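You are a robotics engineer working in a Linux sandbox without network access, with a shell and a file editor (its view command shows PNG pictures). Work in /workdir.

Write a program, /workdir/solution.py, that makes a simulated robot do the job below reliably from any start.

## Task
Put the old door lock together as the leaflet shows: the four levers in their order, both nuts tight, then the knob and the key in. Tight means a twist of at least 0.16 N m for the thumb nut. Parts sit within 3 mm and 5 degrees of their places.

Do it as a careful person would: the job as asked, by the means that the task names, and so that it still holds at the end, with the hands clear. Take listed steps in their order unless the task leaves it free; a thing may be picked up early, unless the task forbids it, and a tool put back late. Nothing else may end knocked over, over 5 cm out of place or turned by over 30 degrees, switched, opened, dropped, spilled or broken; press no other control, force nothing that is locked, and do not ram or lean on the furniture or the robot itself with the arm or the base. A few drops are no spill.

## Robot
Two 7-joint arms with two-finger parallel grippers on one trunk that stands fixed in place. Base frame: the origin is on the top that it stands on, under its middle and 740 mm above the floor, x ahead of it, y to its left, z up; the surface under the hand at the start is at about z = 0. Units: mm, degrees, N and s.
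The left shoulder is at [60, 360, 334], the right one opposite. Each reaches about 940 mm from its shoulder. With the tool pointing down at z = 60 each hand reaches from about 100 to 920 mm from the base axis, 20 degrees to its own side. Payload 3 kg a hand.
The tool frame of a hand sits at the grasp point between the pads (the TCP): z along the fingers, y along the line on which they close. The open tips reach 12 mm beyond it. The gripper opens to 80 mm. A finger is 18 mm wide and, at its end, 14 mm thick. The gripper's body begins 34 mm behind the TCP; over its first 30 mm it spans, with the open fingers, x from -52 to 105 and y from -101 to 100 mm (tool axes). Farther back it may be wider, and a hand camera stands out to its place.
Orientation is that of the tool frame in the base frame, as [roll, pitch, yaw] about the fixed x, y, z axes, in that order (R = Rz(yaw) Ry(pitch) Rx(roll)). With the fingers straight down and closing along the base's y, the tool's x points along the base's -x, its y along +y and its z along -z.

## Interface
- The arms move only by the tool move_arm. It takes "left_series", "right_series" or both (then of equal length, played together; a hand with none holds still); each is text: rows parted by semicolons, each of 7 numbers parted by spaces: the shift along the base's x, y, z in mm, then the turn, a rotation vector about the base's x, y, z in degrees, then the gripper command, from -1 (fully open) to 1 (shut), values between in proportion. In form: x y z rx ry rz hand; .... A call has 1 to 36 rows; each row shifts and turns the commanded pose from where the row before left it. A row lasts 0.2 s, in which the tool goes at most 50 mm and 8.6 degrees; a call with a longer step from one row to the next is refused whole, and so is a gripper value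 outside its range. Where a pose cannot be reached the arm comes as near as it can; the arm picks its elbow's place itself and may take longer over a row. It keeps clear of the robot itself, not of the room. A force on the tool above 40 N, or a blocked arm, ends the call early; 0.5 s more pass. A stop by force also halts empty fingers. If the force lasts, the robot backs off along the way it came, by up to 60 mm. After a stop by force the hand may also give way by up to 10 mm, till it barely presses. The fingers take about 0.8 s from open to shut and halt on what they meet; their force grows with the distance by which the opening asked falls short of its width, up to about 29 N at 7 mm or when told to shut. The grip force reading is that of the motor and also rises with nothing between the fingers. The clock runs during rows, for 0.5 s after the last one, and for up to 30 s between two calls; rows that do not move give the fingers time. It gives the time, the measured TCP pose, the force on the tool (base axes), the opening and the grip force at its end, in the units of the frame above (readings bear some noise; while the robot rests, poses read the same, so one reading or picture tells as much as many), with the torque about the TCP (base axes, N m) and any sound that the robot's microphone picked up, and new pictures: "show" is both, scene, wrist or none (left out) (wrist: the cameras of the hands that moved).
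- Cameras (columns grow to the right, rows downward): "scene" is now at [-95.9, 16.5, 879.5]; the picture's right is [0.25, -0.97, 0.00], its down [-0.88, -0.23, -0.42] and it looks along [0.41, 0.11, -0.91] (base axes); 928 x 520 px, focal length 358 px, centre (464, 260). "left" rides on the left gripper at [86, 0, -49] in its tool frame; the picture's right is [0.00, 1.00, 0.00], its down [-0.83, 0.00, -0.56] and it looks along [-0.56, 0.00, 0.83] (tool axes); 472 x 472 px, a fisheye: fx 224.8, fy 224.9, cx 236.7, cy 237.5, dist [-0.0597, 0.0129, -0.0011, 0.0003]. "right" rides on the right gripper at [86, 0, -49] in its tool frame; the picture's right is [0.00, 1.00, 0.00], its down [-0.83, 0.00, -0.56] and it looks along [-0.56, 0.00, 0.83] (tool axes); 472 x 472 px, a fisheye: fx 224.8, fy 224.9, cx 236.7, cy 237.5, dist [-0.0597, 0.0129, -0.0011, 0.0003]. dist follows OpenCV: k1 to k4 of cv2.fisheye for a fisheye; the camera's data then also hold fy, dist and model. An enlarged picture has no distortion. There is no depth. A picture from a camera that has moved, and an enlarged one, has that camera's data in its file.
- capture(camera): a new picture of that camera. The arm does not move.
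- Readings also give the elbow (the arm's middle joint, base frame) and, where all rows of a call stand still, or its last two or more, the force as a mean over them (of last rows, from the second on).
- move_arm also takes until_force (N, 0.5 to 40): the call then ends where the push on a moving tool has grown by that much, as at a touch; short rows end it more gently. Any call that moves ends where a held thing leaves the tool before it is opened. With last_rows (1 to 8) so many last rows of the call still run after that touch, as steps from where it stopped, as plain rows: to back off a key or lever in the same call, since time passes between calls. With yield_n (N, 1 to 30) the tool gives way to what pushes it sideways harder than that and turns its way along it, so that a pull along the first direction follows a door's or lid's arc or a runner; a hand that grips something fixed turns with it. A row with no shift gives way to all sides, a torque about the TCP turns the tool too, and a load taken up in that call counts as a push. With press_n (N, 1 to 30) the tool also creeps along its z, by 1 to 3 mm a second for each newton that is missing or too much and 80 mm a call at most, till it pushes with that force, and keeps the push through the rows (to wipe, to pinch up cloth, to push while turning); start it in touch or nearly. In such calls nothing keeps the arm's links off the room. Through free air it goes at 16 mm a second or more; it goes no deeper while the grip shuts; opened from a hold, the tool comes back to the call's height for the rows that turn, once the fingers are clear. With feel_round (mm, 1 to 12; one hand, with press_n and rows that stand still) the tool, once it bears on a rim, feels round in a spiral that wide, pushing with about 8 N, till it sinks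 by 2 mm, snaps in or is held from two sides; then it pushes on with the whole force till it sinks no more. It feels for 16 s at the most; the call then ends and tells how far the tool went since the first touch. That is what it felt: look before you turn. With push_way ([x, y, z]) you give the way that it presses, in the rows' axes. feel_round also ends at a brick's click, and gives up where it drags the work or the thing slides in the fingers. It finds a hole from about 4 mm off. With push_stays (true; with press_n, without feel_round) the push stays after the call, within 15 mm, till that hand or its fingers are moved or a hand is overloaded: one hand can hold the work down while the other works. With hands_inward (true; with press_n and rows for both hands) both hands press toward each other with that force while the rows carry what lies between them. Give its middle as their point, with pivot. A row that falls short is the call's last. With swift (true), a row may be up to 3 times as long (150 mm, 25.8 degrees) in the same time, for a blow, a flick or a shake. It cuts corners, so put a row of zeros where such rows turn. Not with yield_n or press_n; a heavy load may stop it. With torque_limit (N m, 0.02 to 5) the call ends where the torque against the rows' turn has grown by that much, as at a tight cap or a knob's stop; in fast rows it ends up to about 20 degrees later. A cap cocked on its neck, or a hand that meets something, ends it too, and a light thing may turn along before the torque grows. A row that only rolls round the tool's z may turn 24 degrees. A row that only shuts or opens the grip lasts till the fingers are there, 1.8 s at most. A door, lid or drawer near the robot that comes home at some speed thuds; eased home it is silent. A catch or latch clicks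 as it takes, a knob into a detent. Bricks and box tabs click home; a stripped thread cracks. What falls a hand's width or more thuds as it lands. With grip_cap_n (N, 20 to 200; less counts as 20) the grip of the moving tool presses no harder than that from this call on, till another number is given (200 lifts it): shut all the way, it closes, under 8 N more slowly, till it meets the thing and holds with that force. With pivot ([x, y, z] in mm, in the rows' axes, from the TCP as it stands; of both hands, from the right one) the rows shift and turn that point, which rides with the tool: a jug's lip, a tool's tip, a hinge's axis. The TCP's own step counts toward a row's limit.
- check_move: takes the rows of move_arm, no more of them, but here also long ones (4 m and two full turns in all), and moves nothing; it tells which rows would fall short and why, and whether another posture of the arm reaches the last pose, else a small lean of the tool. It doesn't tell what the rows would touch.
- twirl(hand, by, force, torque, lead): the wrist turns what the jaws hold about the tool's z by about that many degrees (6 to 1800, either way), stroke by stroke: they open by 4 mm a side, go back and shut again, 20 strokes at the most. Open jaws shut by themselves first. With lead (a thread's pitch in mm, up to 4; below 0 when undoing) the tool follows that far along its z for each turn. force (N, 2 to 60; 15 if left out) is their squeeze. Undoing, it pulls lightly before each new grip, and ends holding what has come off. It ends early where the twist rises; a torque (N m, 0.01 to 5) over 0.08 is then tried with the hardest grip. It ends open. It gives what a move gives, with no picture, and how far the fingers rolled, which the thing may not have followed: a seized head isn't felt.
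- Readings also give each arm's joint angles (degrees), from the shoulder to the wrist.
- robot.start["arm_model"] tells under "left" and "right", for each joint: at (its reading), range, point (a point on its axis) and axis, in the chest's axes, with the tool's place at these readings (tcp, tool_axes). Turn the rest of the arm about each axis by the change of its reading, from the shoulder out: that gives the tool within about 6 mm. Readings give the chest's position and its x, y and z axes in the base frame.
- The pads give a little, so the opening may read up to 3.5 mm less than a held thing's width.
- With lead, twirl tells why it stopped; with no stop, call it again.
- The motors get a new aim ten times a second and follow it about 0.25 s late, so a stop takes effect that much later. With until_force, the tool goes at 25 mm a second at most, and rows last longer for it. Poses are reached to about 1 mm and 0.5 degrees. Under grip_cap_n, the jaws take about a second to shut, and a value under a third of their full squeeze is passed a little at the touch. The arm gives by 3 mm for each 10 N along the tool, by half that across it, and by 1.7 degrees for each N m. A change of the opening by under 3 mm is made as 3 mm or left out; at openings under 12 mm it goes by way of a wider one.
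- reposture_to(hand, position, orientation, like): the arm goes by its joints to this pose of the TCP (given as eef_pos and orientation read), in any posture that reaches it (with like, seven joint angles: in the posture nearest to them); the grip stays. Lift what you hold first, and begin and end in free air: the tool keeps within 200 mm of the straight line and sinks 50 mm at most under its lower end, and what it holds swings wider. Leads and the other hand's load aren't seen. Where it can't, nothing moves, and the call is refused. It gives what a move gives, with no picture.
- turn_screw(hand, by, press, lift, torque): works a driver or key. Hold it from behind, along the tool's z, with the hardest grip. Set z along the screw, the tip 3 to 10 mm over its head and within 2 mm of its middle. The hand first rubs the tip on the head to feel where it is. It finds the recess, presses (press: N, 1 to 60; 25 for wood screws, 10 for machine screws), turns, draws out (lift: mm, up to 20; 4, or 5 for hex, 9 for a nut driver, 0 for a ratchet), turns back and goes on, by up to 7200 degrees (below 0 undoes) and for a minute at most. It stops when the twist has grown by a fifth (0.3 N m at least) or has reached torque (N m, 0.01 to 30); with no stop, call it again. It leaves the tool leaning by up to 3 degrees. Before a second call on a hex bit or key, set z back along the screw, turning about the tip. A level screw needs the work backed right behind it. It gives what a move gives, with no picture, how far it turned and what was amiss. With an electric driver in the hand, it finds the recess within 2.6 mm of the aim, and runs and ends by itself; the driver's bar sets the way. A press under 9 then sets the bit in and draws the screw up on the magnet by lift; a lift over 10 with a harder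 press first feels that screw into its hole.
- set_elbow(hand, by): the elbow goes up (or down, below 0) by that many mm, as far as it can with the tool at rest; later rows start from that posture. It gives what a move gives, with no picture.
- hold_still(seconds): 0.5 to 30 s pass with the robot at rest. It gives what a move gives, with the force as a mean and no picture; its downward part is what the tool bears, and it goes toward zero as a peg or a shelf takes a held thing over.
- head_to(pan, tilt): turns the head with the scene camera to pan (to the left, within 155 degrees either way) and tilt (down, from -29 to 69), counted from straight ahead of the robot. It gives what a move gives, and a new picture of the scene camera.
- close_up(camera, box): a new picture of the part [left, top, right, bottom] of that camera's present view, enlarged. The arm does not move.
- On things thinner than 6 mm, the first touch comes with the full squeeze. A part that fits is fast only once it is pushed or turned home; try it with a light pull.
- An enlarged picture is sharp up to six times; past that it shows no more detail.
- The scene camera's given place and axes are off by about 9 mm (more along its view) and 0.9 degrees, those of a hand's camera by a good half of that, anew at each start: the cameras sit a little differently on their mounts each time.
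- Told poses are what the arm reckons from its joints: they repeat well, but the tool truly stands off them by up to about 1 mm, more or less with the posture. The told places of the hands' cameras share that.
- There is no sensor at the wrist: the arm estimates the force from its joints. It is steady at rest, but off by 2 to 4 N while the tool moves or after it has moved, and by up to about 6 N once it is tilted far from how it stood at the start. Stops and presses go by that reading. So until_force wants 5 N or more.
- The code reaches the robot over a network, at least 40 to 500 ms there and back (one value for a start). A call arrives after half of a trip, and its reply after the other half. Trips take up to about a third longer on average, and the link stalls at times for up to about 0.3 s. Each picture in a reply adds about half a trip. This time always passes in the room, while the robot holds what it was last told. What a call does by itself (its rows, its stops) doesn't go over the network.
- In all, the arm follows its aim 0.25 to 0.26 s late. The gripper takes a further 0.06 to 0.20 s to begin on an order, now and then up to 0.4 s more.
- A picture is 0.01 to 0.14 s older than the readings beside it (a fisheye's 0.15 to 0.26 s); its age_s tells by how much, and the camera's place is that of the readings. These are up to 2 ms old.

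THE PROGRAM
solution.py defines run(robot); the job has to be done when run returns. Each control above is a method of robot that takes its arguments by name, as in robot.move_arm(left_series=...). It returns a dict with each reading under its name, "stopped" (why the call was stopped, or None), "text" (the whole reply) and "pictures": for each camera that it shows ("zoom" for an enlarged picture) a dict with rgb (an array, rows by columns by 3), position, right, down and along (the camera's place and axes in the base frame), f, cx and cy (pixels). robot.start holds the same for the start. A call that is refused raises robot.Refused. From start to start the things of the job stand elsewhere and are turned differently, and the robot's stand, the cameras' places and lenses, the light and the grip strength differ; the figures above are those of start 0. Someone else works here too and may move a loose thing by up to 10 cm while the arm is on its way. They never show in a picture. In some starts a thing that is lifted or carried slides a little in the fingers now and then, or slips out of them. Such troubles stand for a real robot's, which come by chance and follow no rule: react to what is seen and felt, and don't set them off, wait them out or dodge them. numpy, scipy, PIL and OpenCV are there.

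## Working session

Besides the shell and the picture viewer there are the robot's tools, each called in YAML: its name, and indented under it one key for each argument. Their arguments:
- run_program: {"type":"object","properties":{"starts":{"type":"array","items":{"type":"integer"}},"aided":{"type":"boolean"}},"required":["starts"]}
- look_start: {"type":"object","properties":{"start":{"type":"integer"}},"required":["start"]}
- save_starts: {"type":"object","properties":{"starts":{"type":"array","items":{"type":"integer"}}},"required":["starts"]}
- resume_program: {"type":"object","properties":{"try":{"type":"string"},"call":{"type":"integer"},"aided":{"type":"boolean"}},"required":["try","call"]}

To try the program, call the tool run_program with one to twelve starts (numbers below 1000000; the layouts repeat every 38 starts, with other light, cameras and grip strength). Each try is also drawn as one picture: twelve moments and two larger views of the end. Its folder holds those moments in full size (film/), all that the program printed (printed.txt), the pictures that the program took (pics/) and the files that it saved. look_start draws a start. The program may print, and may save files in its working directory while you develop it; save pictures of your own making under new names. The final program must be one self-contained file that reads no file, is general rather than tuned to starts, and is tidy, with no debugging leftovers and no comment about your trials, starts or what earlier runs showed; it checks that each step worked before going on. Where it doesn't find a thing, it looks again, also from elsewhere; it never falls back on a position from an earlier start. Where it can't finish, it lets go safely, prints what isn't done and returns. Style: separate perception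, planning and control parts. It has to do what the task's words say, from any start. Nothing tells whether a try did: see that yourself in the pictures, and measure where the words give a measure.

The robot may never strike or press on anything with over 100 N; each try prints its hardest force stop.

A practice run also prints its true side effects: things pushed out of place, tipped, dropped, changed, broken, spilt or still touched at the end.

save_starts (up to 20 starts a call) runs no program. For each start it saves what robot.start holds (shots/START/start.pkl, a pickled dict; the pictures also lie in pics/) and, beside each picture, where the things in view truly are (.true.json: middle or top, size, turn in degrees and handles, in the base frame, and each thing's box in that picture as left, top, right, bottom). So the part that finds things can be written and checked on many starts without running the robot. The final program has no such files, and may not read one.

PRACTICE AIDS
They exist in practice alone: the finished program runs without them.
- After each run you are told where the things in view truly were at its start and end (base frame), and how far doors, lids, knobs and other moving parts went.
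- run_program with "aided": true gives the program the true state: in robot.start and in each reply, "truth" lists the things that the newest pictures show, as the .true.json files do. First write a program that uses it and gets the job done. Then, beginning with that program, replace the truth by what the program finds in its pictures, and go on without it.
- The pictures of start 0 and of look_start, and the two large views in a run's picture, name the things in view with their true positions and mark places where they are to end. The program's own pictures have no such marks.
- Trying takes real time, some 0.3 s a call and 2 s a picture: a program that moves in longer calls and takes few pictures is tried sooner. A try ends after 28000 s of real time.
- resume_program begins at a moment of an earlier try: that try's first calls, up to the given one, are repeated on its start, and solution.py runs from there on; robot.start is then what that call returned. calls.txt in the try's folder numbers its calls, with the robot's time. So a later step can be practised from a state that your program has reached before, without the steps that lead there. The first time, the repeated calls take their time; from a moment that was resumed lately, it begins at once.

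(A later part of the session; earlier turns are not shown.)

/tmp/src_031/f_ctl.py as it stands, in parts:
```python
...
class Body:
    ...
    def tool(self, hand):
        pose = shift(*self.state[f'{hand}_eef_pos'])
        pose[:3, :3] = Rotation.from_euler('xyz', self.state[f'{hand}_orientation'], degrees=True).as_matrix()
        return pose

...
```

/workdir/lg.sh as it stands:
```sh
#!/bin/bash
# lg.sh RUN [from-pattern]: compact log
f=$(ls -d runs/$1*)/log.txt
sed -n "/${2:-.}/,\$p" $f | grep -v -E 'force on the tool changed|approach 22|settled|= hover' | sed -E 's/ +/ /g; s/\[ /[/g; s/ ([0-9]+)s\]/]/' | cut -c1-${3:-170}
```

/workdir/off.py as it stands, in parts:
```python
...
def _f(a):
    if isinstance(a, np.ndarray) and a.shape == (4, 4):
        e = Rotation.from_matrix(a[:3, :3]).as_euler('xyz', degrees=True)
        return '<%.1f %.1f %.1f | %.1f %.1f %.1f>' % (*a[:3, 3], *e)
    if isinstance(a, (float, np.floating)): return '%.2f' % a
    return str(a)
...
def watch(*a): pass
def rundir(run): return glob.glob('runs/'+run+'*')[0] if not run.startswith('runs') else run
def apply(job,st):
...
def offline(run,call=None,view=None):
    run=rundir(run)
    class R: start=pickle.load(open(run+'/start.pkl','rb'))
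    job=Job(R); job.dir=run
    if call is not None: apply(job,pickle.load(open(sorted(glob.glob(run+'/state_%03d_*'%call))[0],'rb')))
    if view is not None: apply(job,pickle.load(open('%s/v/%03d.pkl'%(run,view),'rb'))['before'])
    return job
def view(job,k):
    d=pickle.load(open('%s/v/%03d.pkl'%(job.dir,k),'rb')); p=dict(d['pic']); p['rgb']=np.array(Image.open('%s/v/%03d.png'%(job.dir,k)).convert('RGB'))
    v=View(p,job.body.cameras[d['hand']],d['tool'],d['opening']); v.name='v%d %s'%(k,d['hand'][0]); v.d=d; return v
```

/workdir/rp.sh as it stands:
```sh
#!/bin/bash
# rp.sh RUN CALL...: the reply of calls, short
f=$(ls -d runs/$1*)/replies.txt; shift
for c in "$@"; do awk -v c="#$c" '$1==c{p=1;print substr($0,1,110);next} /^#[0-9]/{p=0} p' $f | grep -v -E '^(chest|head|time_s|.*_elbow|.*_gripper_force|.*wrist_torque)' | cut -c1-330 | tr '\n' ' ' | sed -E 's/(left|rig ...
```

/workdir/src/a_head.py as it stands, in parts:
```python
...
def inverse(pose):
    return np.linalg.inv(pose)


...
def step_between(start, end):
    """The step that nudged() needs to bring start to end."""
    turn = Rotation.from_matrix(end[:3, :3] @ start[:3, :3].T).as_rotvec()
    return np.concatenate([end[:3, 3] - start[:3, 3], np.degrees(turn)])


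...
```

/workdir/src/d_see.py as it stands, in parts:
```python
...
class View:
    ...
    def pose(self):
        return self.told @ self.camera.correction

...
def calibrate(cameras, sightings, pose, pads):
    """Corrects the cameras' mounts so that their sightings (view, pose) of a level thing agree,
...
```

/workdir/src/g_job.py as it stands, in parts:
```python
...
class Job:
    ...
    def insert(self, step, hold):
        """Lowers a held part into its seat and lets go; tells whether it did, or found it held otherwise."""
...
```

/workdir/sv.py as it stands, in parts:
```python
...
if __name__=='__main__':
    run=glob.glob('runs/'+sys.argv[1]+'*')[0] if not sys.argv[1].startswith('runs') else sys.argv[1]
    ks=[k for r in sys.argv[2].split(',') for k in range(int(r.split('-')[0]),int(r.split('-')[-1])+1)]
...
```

```bash
cd /workdir; cat > /tmp/p4.py <<'EOF'
import sys; sys.path.insert(0,'/workdir')
from off import *
from off import _f
for run in sys.argv[1:]:
    job=offline(run,view=31); print(run)
    for k in (20,22,26,29,30,31,60,100):
        v=view(job,k); print(k,v.camera.hand,step_between(v.camera.told,inverse(v.tool)@v.told))
    print([_f(c.told) for c in job.body.cameras.values()])
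EOF
python3 /tmp/p4.py 037_start2 037_start36; ./rp.sh 037_start2 66 67 68 | cut -c1-700
```

```text
037_start2
20 left [ 0.34  0.23  0.34  0.11  0.   -0.03]
22 left [ 0.28 -0.03 -0.38 -0.02 -0.11 -0.04]
26 right [-2.26 -0.91 -0.25  0.03 -0.05 -0.06]
29 right [-1.38 -2.3   0.03  0.04 -0.12  0.08]
30 left [ 0.44 -0.21  0.03 -0.07  0.   -0.05]
31 right [-0.92 -2.44 -0.16  0.12 -0.14  0.05]
60 left [ 0.18 -0.14 -0.2   0.08 -0.01 -0.03]
100 left [ 0.95  0.06  0.37 -0.02 -0.02 -0.06]
['<85.8 0.0 -49.5 | -34.2 -0.0 90.0>', '<86.7 1.1 -48.6 | -34.2 0.1 90.0>']
037_start36
20 left [ 0.65 -0.03  0.45  0.14 -0.08 -0.02]
22 left [-0.33 -0.03  0.38 -0.09 -0.02 -0.03]
26 right [ 1.8  -2.04  0.1   0.04  0.04 -0.01]
29 right [ 0.24 -1.37  0.04  0.    0.06  0.05]
30 left [ 0.41  0.09  0.17 -0.01 -0.02 -0.05]
31 right [ 0.3  -1.49  0.27 -0.03  0.01  0.  ]
60 left [-0.06  0.07  0.2  -0.02  0.01 -0.03]
100 left [ 0.47 -0.03  0.26  0.04 -0.1  -0.01]
['<86.1 0.0 -49.9 | -34.2 -0.0 89.9>', '<84.5 0.6 -48.6 | -34.2 -0.0 89.9>']
#66 reposture_to {'hand': 'right', 'position': [306.3449534615913, -202.95687291326976, 136.23207790545177], ' eef_pos: [363.9, 577.3, 496.2] orientation: [179.9, -17.9, -165.0] contact_force: [0.1, -1.2, 0.5] finger_gap: 80.0 joint angles: [-32.8, -21.4, 0.4, 114.6, -5.4, 103.8, -18.0] eef_pos: [305.9, -202.6, 136.1] orientation: [179.8, -33.9, -150.1] contact_force: [1.3, 2.9, 1.1] finger_gap: 79.6 joint angles: [34.5, -1.4, -2.6, 152.2, 1.4, 63.1, 1.0] 
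#67 close_up {'camera': 'right', 'box': [146, 95, 326, 282]} 2.01 times; it has an f, cx and cy of its own 
#68 reposture_to {'hand': 'right', 'position': [274.3609116967636, -372.88241938909675, 110.6045558347213], 'o eef_pos: [364.0, 577.0, 496.1] orientation: [180.0, -17.9, -165.0] contact_force: [-0.2, -1.3, -0.2] finger_gap: 80.0 joint angles: [-32.8, -21.4, 0.4, 114.6, -5.3, 103.8, -18.0] eef_pos: [274.5, -373.0, 111.0] orientation: [179.9, -46.0, 119.9] contact_force: [0.3, 2.2, 1.0] finger_gap: 79.6 joint angles: [-12.9, -3.7, -9.8, 165.2, 29.5, 61.1, 13.1] awk: warning: command line argument `runs/037_start2' is a directory: skipped
awk: warning: command line argument `runs/037_start22' is a directory: skipped
awk: warning: command line argument `runs/037_start2' is a directory: skipped
awk: warning: command line argument `runs/037_start22' is a directory: skipped
awk: warning: command line argument `runs/037_start2' is a directory: skipped
awk: warning: command line argument `runs/037_start22' is a directory: skipped
```

```bash
cd /workdir; python3 - <<'EOF'
import re
s=open('off.py').read()
s=s.replace("def rundir(run): return glob.glob('runs/'+run+'*')[0] if not run.startswith('runs') else run","def rundir(run): return run if run.startswith('runs') else 'runs/'+run if os.path.isdir('runs/'+run) else sorted(glob.glob('runs/'+run+'*'))[0]")
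open('off.py','w').write(s)
s=open('sv.py').read()
s=s.replace("run=glob.glob('runs/'+sys.argv[1]+'*')[0] if","run=sorted(glob.glob('runs/'+sys.argv[1]+'*'))[0] if")
open('sv.py','w').write(s)
for f in ('lg.sh','rp.sh'):
    s=open(f).read().replace('$(ls -d runs/$1*)','$(ls -d runs/$1* | head -1)'); open(f,'w').write(s)
EOF
cat > /tmp/p5.py <<'EOF'
import sys; sys.path.insert(0,'/workdir')
import off
from off import *
_ls=least_squares
def ls(f,x,**k):
    r=_ls(f,x,**k); ls.last=r; return r
off.least_squares=ls; off.log=lambda *a:None
for run in sys.argv[1:]:
  for mode in (0,1):
    job=offline(run,view=31)
    vs=[view(job,k) for k in range(20,32)]
    if mode:
        for v in vs: v.told=v.tool@v.camera.told
    job.scene.calibrate(vs[:10],vs[10:])
    r=ls.last; f=r.fun[:60].reshape(2,5,6)*[.6,.6,.6,.3,.3,.2]
    print(run,mode,round(r.cost,1),'L',np.sqrt((f[0]**2).mean(0)),'R',np.sqrt((f[1]**2).mean(0)),job.scene['case'].pose[:2,3],r.fun[60:66]*np.tile([.5,.08,.5],2),flush=True)
EOF
export OPENBLAS_NUM_THREADS=1; python3 /tmp/p5.py 037_start0 037_start2 037_start1 > /tmp/o1 & python3 /tmp/p5.py 037_start22 037_start29 037_start36 > /tmp/o2; wait; cat /tmp/o1 /tmp/o2 | sed -E 's/ +/ /g' | cut -c1-220
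```

```text
037_start0 0 14.1 L [0.43 0.69 0.37 0.12 0.2 0.16] R [0.49 0.5 0.22 0.22 0.16 0.08] [349.03 98.86] [-0.61 0. 0.28 0.42 -0.02 -0.24]
037_start0 1 5.3 L [0.23 0.21 0.14 0.1 0.12 0.15] R [0.09 0.16 0.15 0.1 0.07 0.1 ] [349.66 99.69] [-0.27 -0. 0.31 -0.04 -0. 0.01]
037_start2 0 14.7 L [0.41 0.6 0.37 0.06 0.15 0.08] R [0.57 0.72 0.3 0.11 0.2 0.1 ] [349.32 50.44] [-0.32 -0.01 0.35 0.27 0.03 0.23]
037_start2 1 6.9 L [0.22 0.14 0.37 0.05 0.17 0.08] R [0.13 0.22 0.28 0.06 0.12 0.1 ] [349.96 49.87] [-0.26 -0. 0.19 -0.17 0.01 0.23]
037_start1 0 10.4 L [0.36 0.1 0.24 0.08 0.14 0.04] R [0.54 0.36 0.34 0.19 0.22 0.06] [350. 199.78] [-0.05 -0. 0.08 0.68 -0.01 0.22]
037_start1 1 8.0 L [0.17 0.22 0.25 0.1 0.18 0.05] R [0.31 0.49 0.21 0.08 0.14 0.06] [350.07 200.02] [-0.13 -0. 0.01 0.22 -0. 0.43]
037_start22 0 9.5 L [0.38 0.2 0.26 0.09 0.09 0.05] R [0.42 0.37 0.42 0.1 0.16 0.05] [349.24 -99.95] [-0.07 0.01 0.38 0.69 -0. -0.39]
037_start22 1 6.1 L [0.19 0.16 0.18 0.05 0.08 0.04] R [0.22 0.2 0.37 0.09 0.17 0.01] [ 349.91 -100.11] [-0.09 -0. 0.33 0.2 -0. -0.36]
037_start29 0 14.9 L [0.12 0.73 0.23 0.07 0.17 0.05] R [0.52 1.16 0.15 0.12 0.24 0.07] [349.76 -49.56] [-0.28 0. 0.24 0.18 0.02 0.35]
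037_start29 1 6.4 L [0.33 0.25 0.24 0.09 0.15 0.09] R [0.28 0.23 0.15 0.09 0.19 0.06] [350.02 -49.85] [-0.28 0. 0.14 -0.12 0. 0.22]
037_start36 0 15.2 L [0.61 0.35 0.31 0.13 0.12 0.12] R [0.75 0.43 0.54 0.17 0.19 0.12] [350.66 0.21] [-0.18 0. -0.03 -1.16 0.01 0.28]
037_start36 1 7.6 L [0.42 0.23 0.3 0.08 0.14 0.1 ] R [0.34 0.17 0.41 0.08 0.16 0.07] [350.01 0.05] [-0.17 0. 0.08 -0.16 0.01 0.24]
```

```bash
cd /workdir; ./lg.sh 037_start29 "===== cover" 200 | sed -n '1,/===== knob/p' | grep -v -E 'track case|approach|gap' | head -60;  ./lg.sh 037_start29 "===== steel" 200 | sed -n '1,/===== copper/p' | grep -v -E 'track case|gap' | head -30
```

```text
[412 v134] ===== cover
[416 v137] track black lever 0.94 [0.6 0. 0.15 0.78 0.24 -0.37]
[416 v137] sits? black lever [0.6 0. 0.15 0.78 0.24 -0.37]
[420 v140] track follower 0.74 [0.45 1.03 -0.82 0.42 -0.66 1.38]
[420 v140] sits? follower [0.45 1.03 -0.82 0.42 -0.66 1.38]
[420 v140] sits? cover [-141.19 -208.7 -34.79 -0.06 -0.49 -104.53]
[420 v140] plan cover seat left <0.0 -1.8 19.8 | 180.0 15.0 -90.0> 5.07 7.22 [67.06 41.43 9.05 114.79 8.69 11.35 -39.39] [72.53 24.01 -18. 139.54 -28.22 10.33 84.33]
[427 v141] track cover 0.83 [-0.92 0.65 0.32 -0.08 -0.01 0.01]
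[429 v142] track cover 0.79 [0.1 0.08 0.48 -0.05 -0.05 -0.01]
[434 v143] track cover 0.16 [-0.23 -1.12 0.2 4.91 -2.01 -2.98]
[434 v143] track cover 0.36 [0.5 3.68 -3.73 19.29 -5.18 0.44]
[434 v143] track cover 0.45 [4.02 15.4 -8.24 34.08 -8.79 -0.14]
[434 v143] TROUBLE there is no way to bring the cover anywhere
[438 v143] set down False <215.4 -236.2 26.5 | -35.1 -0.1 165.5>
[446 v145] refine cover 0.57 <212.1 -251.1 -3.3 | 3.2 -1.1 165.9> [0.57 0.44 0.43 0.41 0.3 0.17]
[446 v145] flat? 0.50 0.57 <212.6 -250.3 0.0 | 0.0 -0.0 166.1>
[446 v145] sits? cover [-139.49 -202.01 -38.14 -3.75 -1.82 -104.31]
[446 v145] plan cover seat left <0.0 0.0 20.0 | 180.0 0.0 -90.0> 3.83 3.87 [73.63 41.93 2.09 108.74 2.43 27.05 -31.06] [54.01 23.31 0.42 135.97 0.75 20.65 53.98]
[452 v146] track cover 0.70 [-2.04 -1.38 1.38 1.35 -1.07 0.18]
[454 v147] track cover 0.73 [0.04 0.08 0.99 0.37 -0.32 0.05]
[464 v148] track cover 0.64 [-0.01 0.63 -0.11 4.64 -0.94 -0.18]
[464 v148] track cover 0.44 [-0.12 1.02 -0.11 1.26 -0.44 -0. ]
[464 v148] track cover 0.65 [-0.68 0.96 -0.24 3.98 -1.3 -0.3 ]
[464 v148] then seat <-0.9 -0.0 20.3 | -179.7 4.2 -89.7> <351.8 -48.7 34.8 | -0.3 -0.3 -89.7>
[469 v151] track cover 0.77 [-0.12 -0.13 -0.41 0.12 0.39 0.45]
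[472 v153] track cover 0.78 [0.05 0.21 0.17 -0.02 -0.11 0.08]
[472 v153] aim [0.65 0.04 -24.34 -0.21 0.35 -0.33] grip <-0.9 -0.0 20.5 | -179.6 4.4 -90.2>
[479 v153] press [0.45 -0.44 -0.16 0.11 -0.06 0.02] [0.0, 0.8, 0.4]
[483 v155] track cover 0.80 [-0.08 -0.14 0.1 -0.08 -0.6 -0.26]
[483 v155] sits? cover [-0.08 -0.14 0.1 -0.08 -0.6 -0.26]
[483 v155] ===== first nut
[483 v155] sits? first nut [-13.65 -305.09 -37.27 -0.03 -0.1 -14.9 ]
[483 v155] sits? first nut [-13.65 -305.09 -37.27 -0.03 -0.1 -14.9 ]
[483 v155] plan first nut seat left <0.0 0.0 17.2 | -180.0 0.0 -180.0> 3.18 3.19 [66.8 54.79 0. 82.23 0. 42.98 82.13] [49.97 18.55 0.07 143.98 0.16 17.55 -189.9 ]
[486 v156] track first nut 0.89 [-0.94 -0.7 1.76 0.07 0.09 -1.32]
[488 v157] track first nut 0.89 [0.22 -0.26 1.42 0.19 0.22 -1.12]
[493 v158] track first nut 0.46 [-0.89 -0.73 1.76 -0.65 0.63 3.26]
[493 v158] track first nut 0.89 [0.12 -1.51 1.16 1.03 0.18 11.12]
[493 v158] then seat <0.5 1.6 16.0 | -178.9 0.0 168.9> <355.7 7.1 41.6 | -0.1 -0.1 -149.8>
[497 v160] track cover 0.70 [0.98 1.82 -0.05 -0.04 0.6 0.26]
[497 v160] track cover 0.63 [1.49 1.78 0.89 0.11 0.16 0.18]
[497 v160] track first nut 0.94 [-0.18 -0.81 -0.6 -0.24 0.1 0.25]
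[500 v162] track cover 0.58 [0.39 -0.04 0.49 0.13 0.06 0.05]
[500 v162] track cover 0.58 [0.39 -0.04 0.49 0.13 0.06 0.05]
[500 v162] track first nut 0.95 [0.34 0.25 0.55 0.1 -0.02 -0.5 ]
[500 v162] aim [0.1 0.37 -20.22 0.07 -0.17 -0. ] grip <0.4 1.0 16.0 | -178.8 -0.1 169.1>
[507 v162] press [-0.2 -0.17 10.02 -0.07 0.17 0. ] [-0.1, -0.3, -1.0]
[508 v162] stopped move_arm stopped in row 3 (left hand): it sank and bears again, or is held from two sides; the commanded pose is now the measured one
[508 v162] felt [-1.8 0.23 4.32 -0.19 -0.4 0.3 ] [1.0, -0.2, 0.7]
[509 v162] twirl 1080 0.25 None 1020.00 <354.8 7.8 57.4 | 179.2 1.2 -101.1>
[510 v162] twirl 1080 0.25 None 900.00 <355.0 8.6 57.4 | 179.2 0.9 -101.8>
[511 v162] twirl 1080 0.25 None 479.00 <355.2 7.9 58.4 | -179.3 -1.2 126.0>
[512 v162] twirl 90 0.21 None 90.00 <354.7 7.8 58.9 | -178.9 0.9 37.4>
[513 v162] stopped twirl the twist at the wrist rose to the torque asked for
[513 v162] twirl 90 0.18 the twist at the wrist rose to the torque asked for 22.00 <355.2 8.1 58.9 | -179.5 1.2 7.4>
[516 v164] track cover 0.67 [-0.91 0.1 0.06 -0.06 -0.12 0.22]
[516 v164] track cover 0.67 [-0.91 0.1 0.06 -0.06 -0.12 0.22]
[516 v164] track first nut 0.90 [0.08 0.22 0.86 -0.38 -0.12 0.12]
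[516 v164] sits? first nut [0.08 0.22 0.86 -0.38 -0.12 0.12]
[516 v164] ===== second nut
[187 v74] ===== steel lever
[187 v74] sits? steel lever [-58.75 262.74 -7.14 0.55 -0.15 85.36]
[187 v74] in the way latch
[187 v74] plan latch table right <6.0 0.0 13.3 | 180.0 0.0 0.0> 3.30 3.30 [67.56 44.91 0.74 97.51 0.9 41.2 -2.83] [-16.67 33.23 0. 125.49 0. 21.28 43.33]
[191 v75] track latch 0.59 [-0.18 -2.18 -0.21 -0.25 0.44 0.36]
[193 v76] track latch 0.57 [-0.02 -1.77 -0.3 -0.45 -1.13 0.06]
[200 v76] approach 0 False [0.72 -0.59 -0.27 -0.03 -0.06 -0.04]
[203 v77] track latch 0.21 [0.23 0.12 -2.61 -4.03 1.26 2.28]
[203 v77] track latch 0.19 [2.85 4.88 3.56 -9.64 3.55 -0.23]
[203 v77] track latch 0.40 [3.47 5. -6.33 -6.34 0.89 0.74]
[203 v77] then table <13.7 -1.5 17.7 | 178.6 6.3 -0.7> <592.0 -516.5 5.0 | 0.0 0.0 -30.0>
[207 v78] place 16 170
[207 v78] then table <13.7 -1.5 17.7 | 178.6 6.3 -0.7> <168.0 23.5 5.0 | 0.0 0.0 30.0>
[211 v79] place 15 166
[211 v79] then table <13.7 -1.5 17.7 | 178.6 6.3 -0.7> <433.5 158.0 5.0 | 0.0 0.0 -120.0>
[215 v80] place 6 161
[216 v81] track latch 0.54 [-0.81 -0.76 3.21 2.9 -0.86 -0.36]
[216 v81] track latch 0.51 [-0.71 -0.56 -0.14 0.36 0.65 -0.32]
[216 v81] track latch 0.51 [-0.71 -0.56 -0.14 0.36 0.65 -0.32]
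[218 v81] set down True <432.2 157.2 0.7 | -0.0 -0.0 -120.2>
[227 v83] refine steel lever 0.79 <270.7 233.5 16.0 | 0.5 0.3 -4.5> [0.79 0.77 0.77 0.72 0.71 0.62]
[227 v83] flat? 0.56 0.76 <270.3 233.5 15.0 | 0.0 0.0 -4.3>
[227 v83] sits? steel lever [-58.56 262.52 -7.14 0.55 -0.16 85.13]
[227 v83] plan steel lever seat right <3.0 0.0 10.3 | 180.0 0.0 0.0> 3.00 4.47 [70.21 41.47 0. 106.94 0. 31.6 -105.28] [50.42 19.49 0.22 149.4 0.48 11.61 -40.2 ]
[233 v84] track steel lever 0.88 [0.68 4.67 0.99 -0.09 -0.24 0.06]
[235 v85] track steel lever 0.93 [-0.17 0.19 1.22 -0.35 -0.17 0. ]
[242 v85] approach 0 True [-0.61 0.91 4.55 0.2 -0.02 -0.25]
[242 v85] TROUBLE the fingers do not get to the steel lever
[250 v87] refine steel lever 0.78 <271.0 233.7 15.9 | -0.5 0.1 -4.6> [0.78 0.78 0.73 0.73 0.67 0.64]
[250 v87] flat? 0.63 0.78 <270.6 233.6 15.0 | 0.0 0.0 -4.2>
```

```bash
cd /workdir; for s in 0 1 2 22 29 36; do echo "-- $s"; grep -E '\] twirl|TROUBLE a nut' runs/037_start$s/log.txt | sed -E 's/the twist at the wrist rose to the torque asked for/TORQUE/; s/ v[0-9]+ [0-9]+s//' | cut -c1-90; done; awk '/^#50[9]|^#51[0-3]|^#54[0-9]/{p=1} /^#514|^#550/{p=0} p' runs/037_start29/replies.txt | grep -v -E '^(chest|head|right|.*_elbow|.*joint|.*orient)' | cut -c1-260 | head -75
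```

```text
-- 0
[434] twirl 1080 0.25 None 1080.00 <356.3 157.4 56.0 | 177.8 -0.1 -173.8>
[435] twirl 1080 0.25 None 980.00 <355.5 157.9 53.3 | 178.9 -1.8 105.2>
[436] twirl 1080 0.25 TORQUE 111.00 <355.7 157.2 52.6 | 179.9 1.9 -129.7>
[464] twirl 1080 0.25 None 1080.00 <315.3 43.0 55.7 | 179.2 0.7 -152.3>
[465] twirl 1080 0.25 None 1010.00 <315.8 42.6 52.6 | 179.1 -0.9 96.5>
[466] twirl 1080 0.25 TORQUE 64.00 <315.8 42.9 52.2 | 179.6 0.6 176.5>
-- 1
[478] twirl 1080 0.25 None 1080.00 <355.3 257.7 57.7 | 178.7 -0.3 -120.4>
[479] twirl 1080 0.25 None 1020.00 <355.1 258.1 57.3 | -179.6 -0.5 118.6>
[480] twirl 1080 0.25 TORQUE 183.00 <354.8 257.7 57.2 | 179.7 1.1 -66.7>
[504] twirl 1080 0.25 None 1080.00 <316.0 143.8 57.4 | -178.4 -0.4 -120.7>
[505] twirl 1080 0.25 None 1030.00 <316.8 142.6 55.9 | 179.2 1.3 109.0>
[506] twirl 1080 0.25 TORQUE 41.00 <316.9 143.2 55.9 | -179.7 -1.6 -67.1>
-- 2
[501] twirl 1080 0.25 None 1080.00 <355.5 108.4 57.1 | -179.4 0.6 29.9>
[502] twirl 1080 0.25 None 1030.00 <354.7 108.1 56.7 | 179.7 0.3 -101.5>
[503] twirl 1080 0.25 TORQUE 42.00 <354.9 108.6 56.7 | -179.6 0.0 79.5>
-- 22
[437] twirl 1080 0.25 None 1050.00 <355.2 -41.5 57.8 | -179.7 1.1 -101.8>
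[438] twirl 1080 0.25 None 900.00 <354.5 -41.9 57.7 | -179.5 1.1 -102.1>
[439] twirl 1080 0.25 TORQUE 293.00 <354.9 -41.4 57.6 | 179.7 -0.8 78.4>
[471] twirl 1080 0.25 None 1080.00 <315.2 -156.5 58.4 | -179.9 -1.0 -179.4>
[472] twirl 1080 0.25 None 1010.00 <315.7 -156.4 57.5 | -179.2 -0.4 70.0>
[473] twirl 1080 0.25 TORQUE 263.00 <315.1 -156.3 55.0 | 180.0 0.9 -33.5>
-- 29
[509] twirl 1080 0.25 None 1020.00 <354.8 7.8 57.4 | 179.2 1.2 -101.1>
[510] twirl 1080 0.25 None 900.00 <355.0 8.6 57.4 | 179.2 0.9 -101.8>
[511] twirl 1080 0.25 None 479.00 <355.2 7.9 58.4 | -179.3 -1.2 126.0>
[512] twirl 90 0.21 None 90.00 <354.7 7.8 58.9 | -178.9 0.9 37.4>
[513] twirl 90 0.18 TORQUE 22.00 <355.2 8.1 58.9 | -179.5 1.2 7.4>
[540] twirl 1080 0.25 None 1080.00 <315.3 -105.4 57.7 | 178.8 -0.1 30.6>
[541] twirl 1080 0.25 None 1040.00 <315.1 -105.7 57.4 | -179.6 -0.9 -110.1>
[542] twirl 1080 0.25 None 541.00 <315.5 -105.2 60.5 | -179.3 -0.7 -137.5>
[543] twirl 90 0.21 the arm has no room for the strokes 3.00 <315.5 -105.2 60.4 | -179.3 -
[544] twirl 90 0.18 the arm has no room for the strokes 3.00 <315.5 -105.2 60.3 | -179.3 -
[544] TROUBLE a nut does not get tight
[567] twirl 1080 0.25 None 711.00 <315.0 -105.7 58.6 | -179.7 -0.5 -111.8>
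[568] twirl 1080 0.25 None 299.00 <315.8 -106.4 58.8 | 180.0 0.3 129.4>
[569] twirl 1080 0.25 TORQUE 30.00 <315.5 -106.3 58.7 | 180.0 0.4 95.4>
-- 36
[513] twirl 1080 0.25 None 1080.00 <355.0 57.8 57.6 | 179.7 -0.7 -59.9>
[514] twirl 1080 0.25 None 940.00 <354.6 58.6 55.4 | 179.7 -0.1 -100.7>
[515] twirl 1080 0.25 TORQUE 135.00 <354.8 58.5 55.2 | -179.9 0.7 -23.1>
[547] twirl 1080 0.25 None 950.00 <315.2 -55.3 56.5 | 179.8 0.0 -107.6>
[548] twirl 1080 0.25 None 900.00 <315.5 -54.8 53.4 | -179.9 0.6 -107.8>
[549] twirl 1080 0.25 TORQUE 311.00 <315.7 -55.2 53.0 | -179.6 0.3 -15.2>
#509 twirl {'hand': 'left', 'by': 1080, 'torque': 0.25, 'lead': 1.0, 'force': 25}
time_s: 1112.2
left_eef_pos: [354.8, 7.8, 57.4]
left_contact_force: [0.0, -0.8, 1.2]
left_mean force: [-0.25, -0.48, 1.09]
left_wrist_torque: [0.18, -0.04, 0.05]
left_finger_gap: 37.8
left_gripper_force: 0.0
fingers rolled: 1020.0
strokes: 7
#510 twirl {'hand': 'left', 'by': 1080, 'torque': 0.25, 'lead': 1.0, 'force': 25}
time_s: 1176.7
left_eef_pos: [355.0, 8.6, 57.4]
left_contact_force: [-0.7, -2.0, 1.1]
left_mean force: [-0.83, -1.98, 1.08]
left_wrist_torque: [0.3, -0.16, -0.02]
left_finger_gap: 37.8
left_gripper_force: 0.0
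fingers rolled: 900.0
strokes: 6
#511 twirl {'hand': 'left', 'by': 1080, 'torque': 0.25, 'lead': 1.0, 'force': 25}
time_s: 1241.3
left_eef_pos: [355.2, 7.9, 58.4]
left_contact_force: [-0.6, 0.7, -0.1]
left_mean force: [-0.63, 0.53, -0.03]
left_wrist_torque: [-0.03, -0.2, -0.01]
left_finger_gap: 37.8
left_gripper_force: 0.1
fingers rolled: 479.0
strokes: 7
#512 twirl {'hand': 'left', 'by': 90, 'torque': 0.21, 'lead': 1.0, 'force': 25}
time_s: 1258.9
left_eef_pos: [354.7, 7.8, 58.9]
left_contact_force: [-0.6, -0.6, 1.4]
left_mean force: [-0.84, -0.45, 1.54]
left_wrist_torque: [0.09, -0.18, -0.16]
left_finger_gap: 37.7
left_gripper_force: 0.0
fingers rolled: 90.0
strokes: 3
#513 twirl {'hand': 'left', 'by': 90, 'torque': 0.18, 'lead': 1.0, 'force': 25}
time_s: 1273.0
left_eef_pos: [355.2, 8.1, 58.9]
left_contact_force: [-0.5, -0.5, 0.9]
left_mean force: [-0.54, -0.4, 0.99]
left_wrist_torque: [0.09, 0.0, -0.03]
left_finger_gap: 37.7
left_gripper_force: 0.0
fingers rolled: 22.0
strokes: 2
stopped: the twist at the wrist rose to the torque asked for
#540 twirl {'hand': 'left', 'by': 1080, 'torque': 0.25, 'lead': 1.0, 'force': 25}
time_s: 1391.3
left_eef_pos: [315.3, -105.4, 57.7]
left_contact_force: [-0.6, -0.2, 0.5]
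left_mean force: [-0.47, -0.2, 0.33]
left_wrist_torque: [0.05, -0.09, 0.08]
left_finger_gap: 37.8
left_gripper_force: 0.0
fingers rolled: 1080.0
strokes: 7
#541 twirl {'hand': 'left', 'by': 1080, 'torque': 0.25, 'lead': 1.0, 'force': 25}
time_s: 1457.2
left_eef_pos: [315.1, -105.7, 57.4]
left_contact_force: [0.5, -0.7, -0.3]
left_mean force: [0.51, -0.72, -0.25]
left_wrist_torque: [0.09, -0.01, -0.12]
left_finger_gap: 37.8
left_gripper_force: 0.0
fingers rolled: 1040.0
strokes: 7
#542 twirl {'hand': 'left', 'by': 1080, 'torque': 0.25, 'lead': 1.0, 'force': 25}
time_s: 1524.3
left_eef_pos: [315.5, -105.2, 60.5]
left_contact_force: [-0.3, 0.1, 0.2]
```

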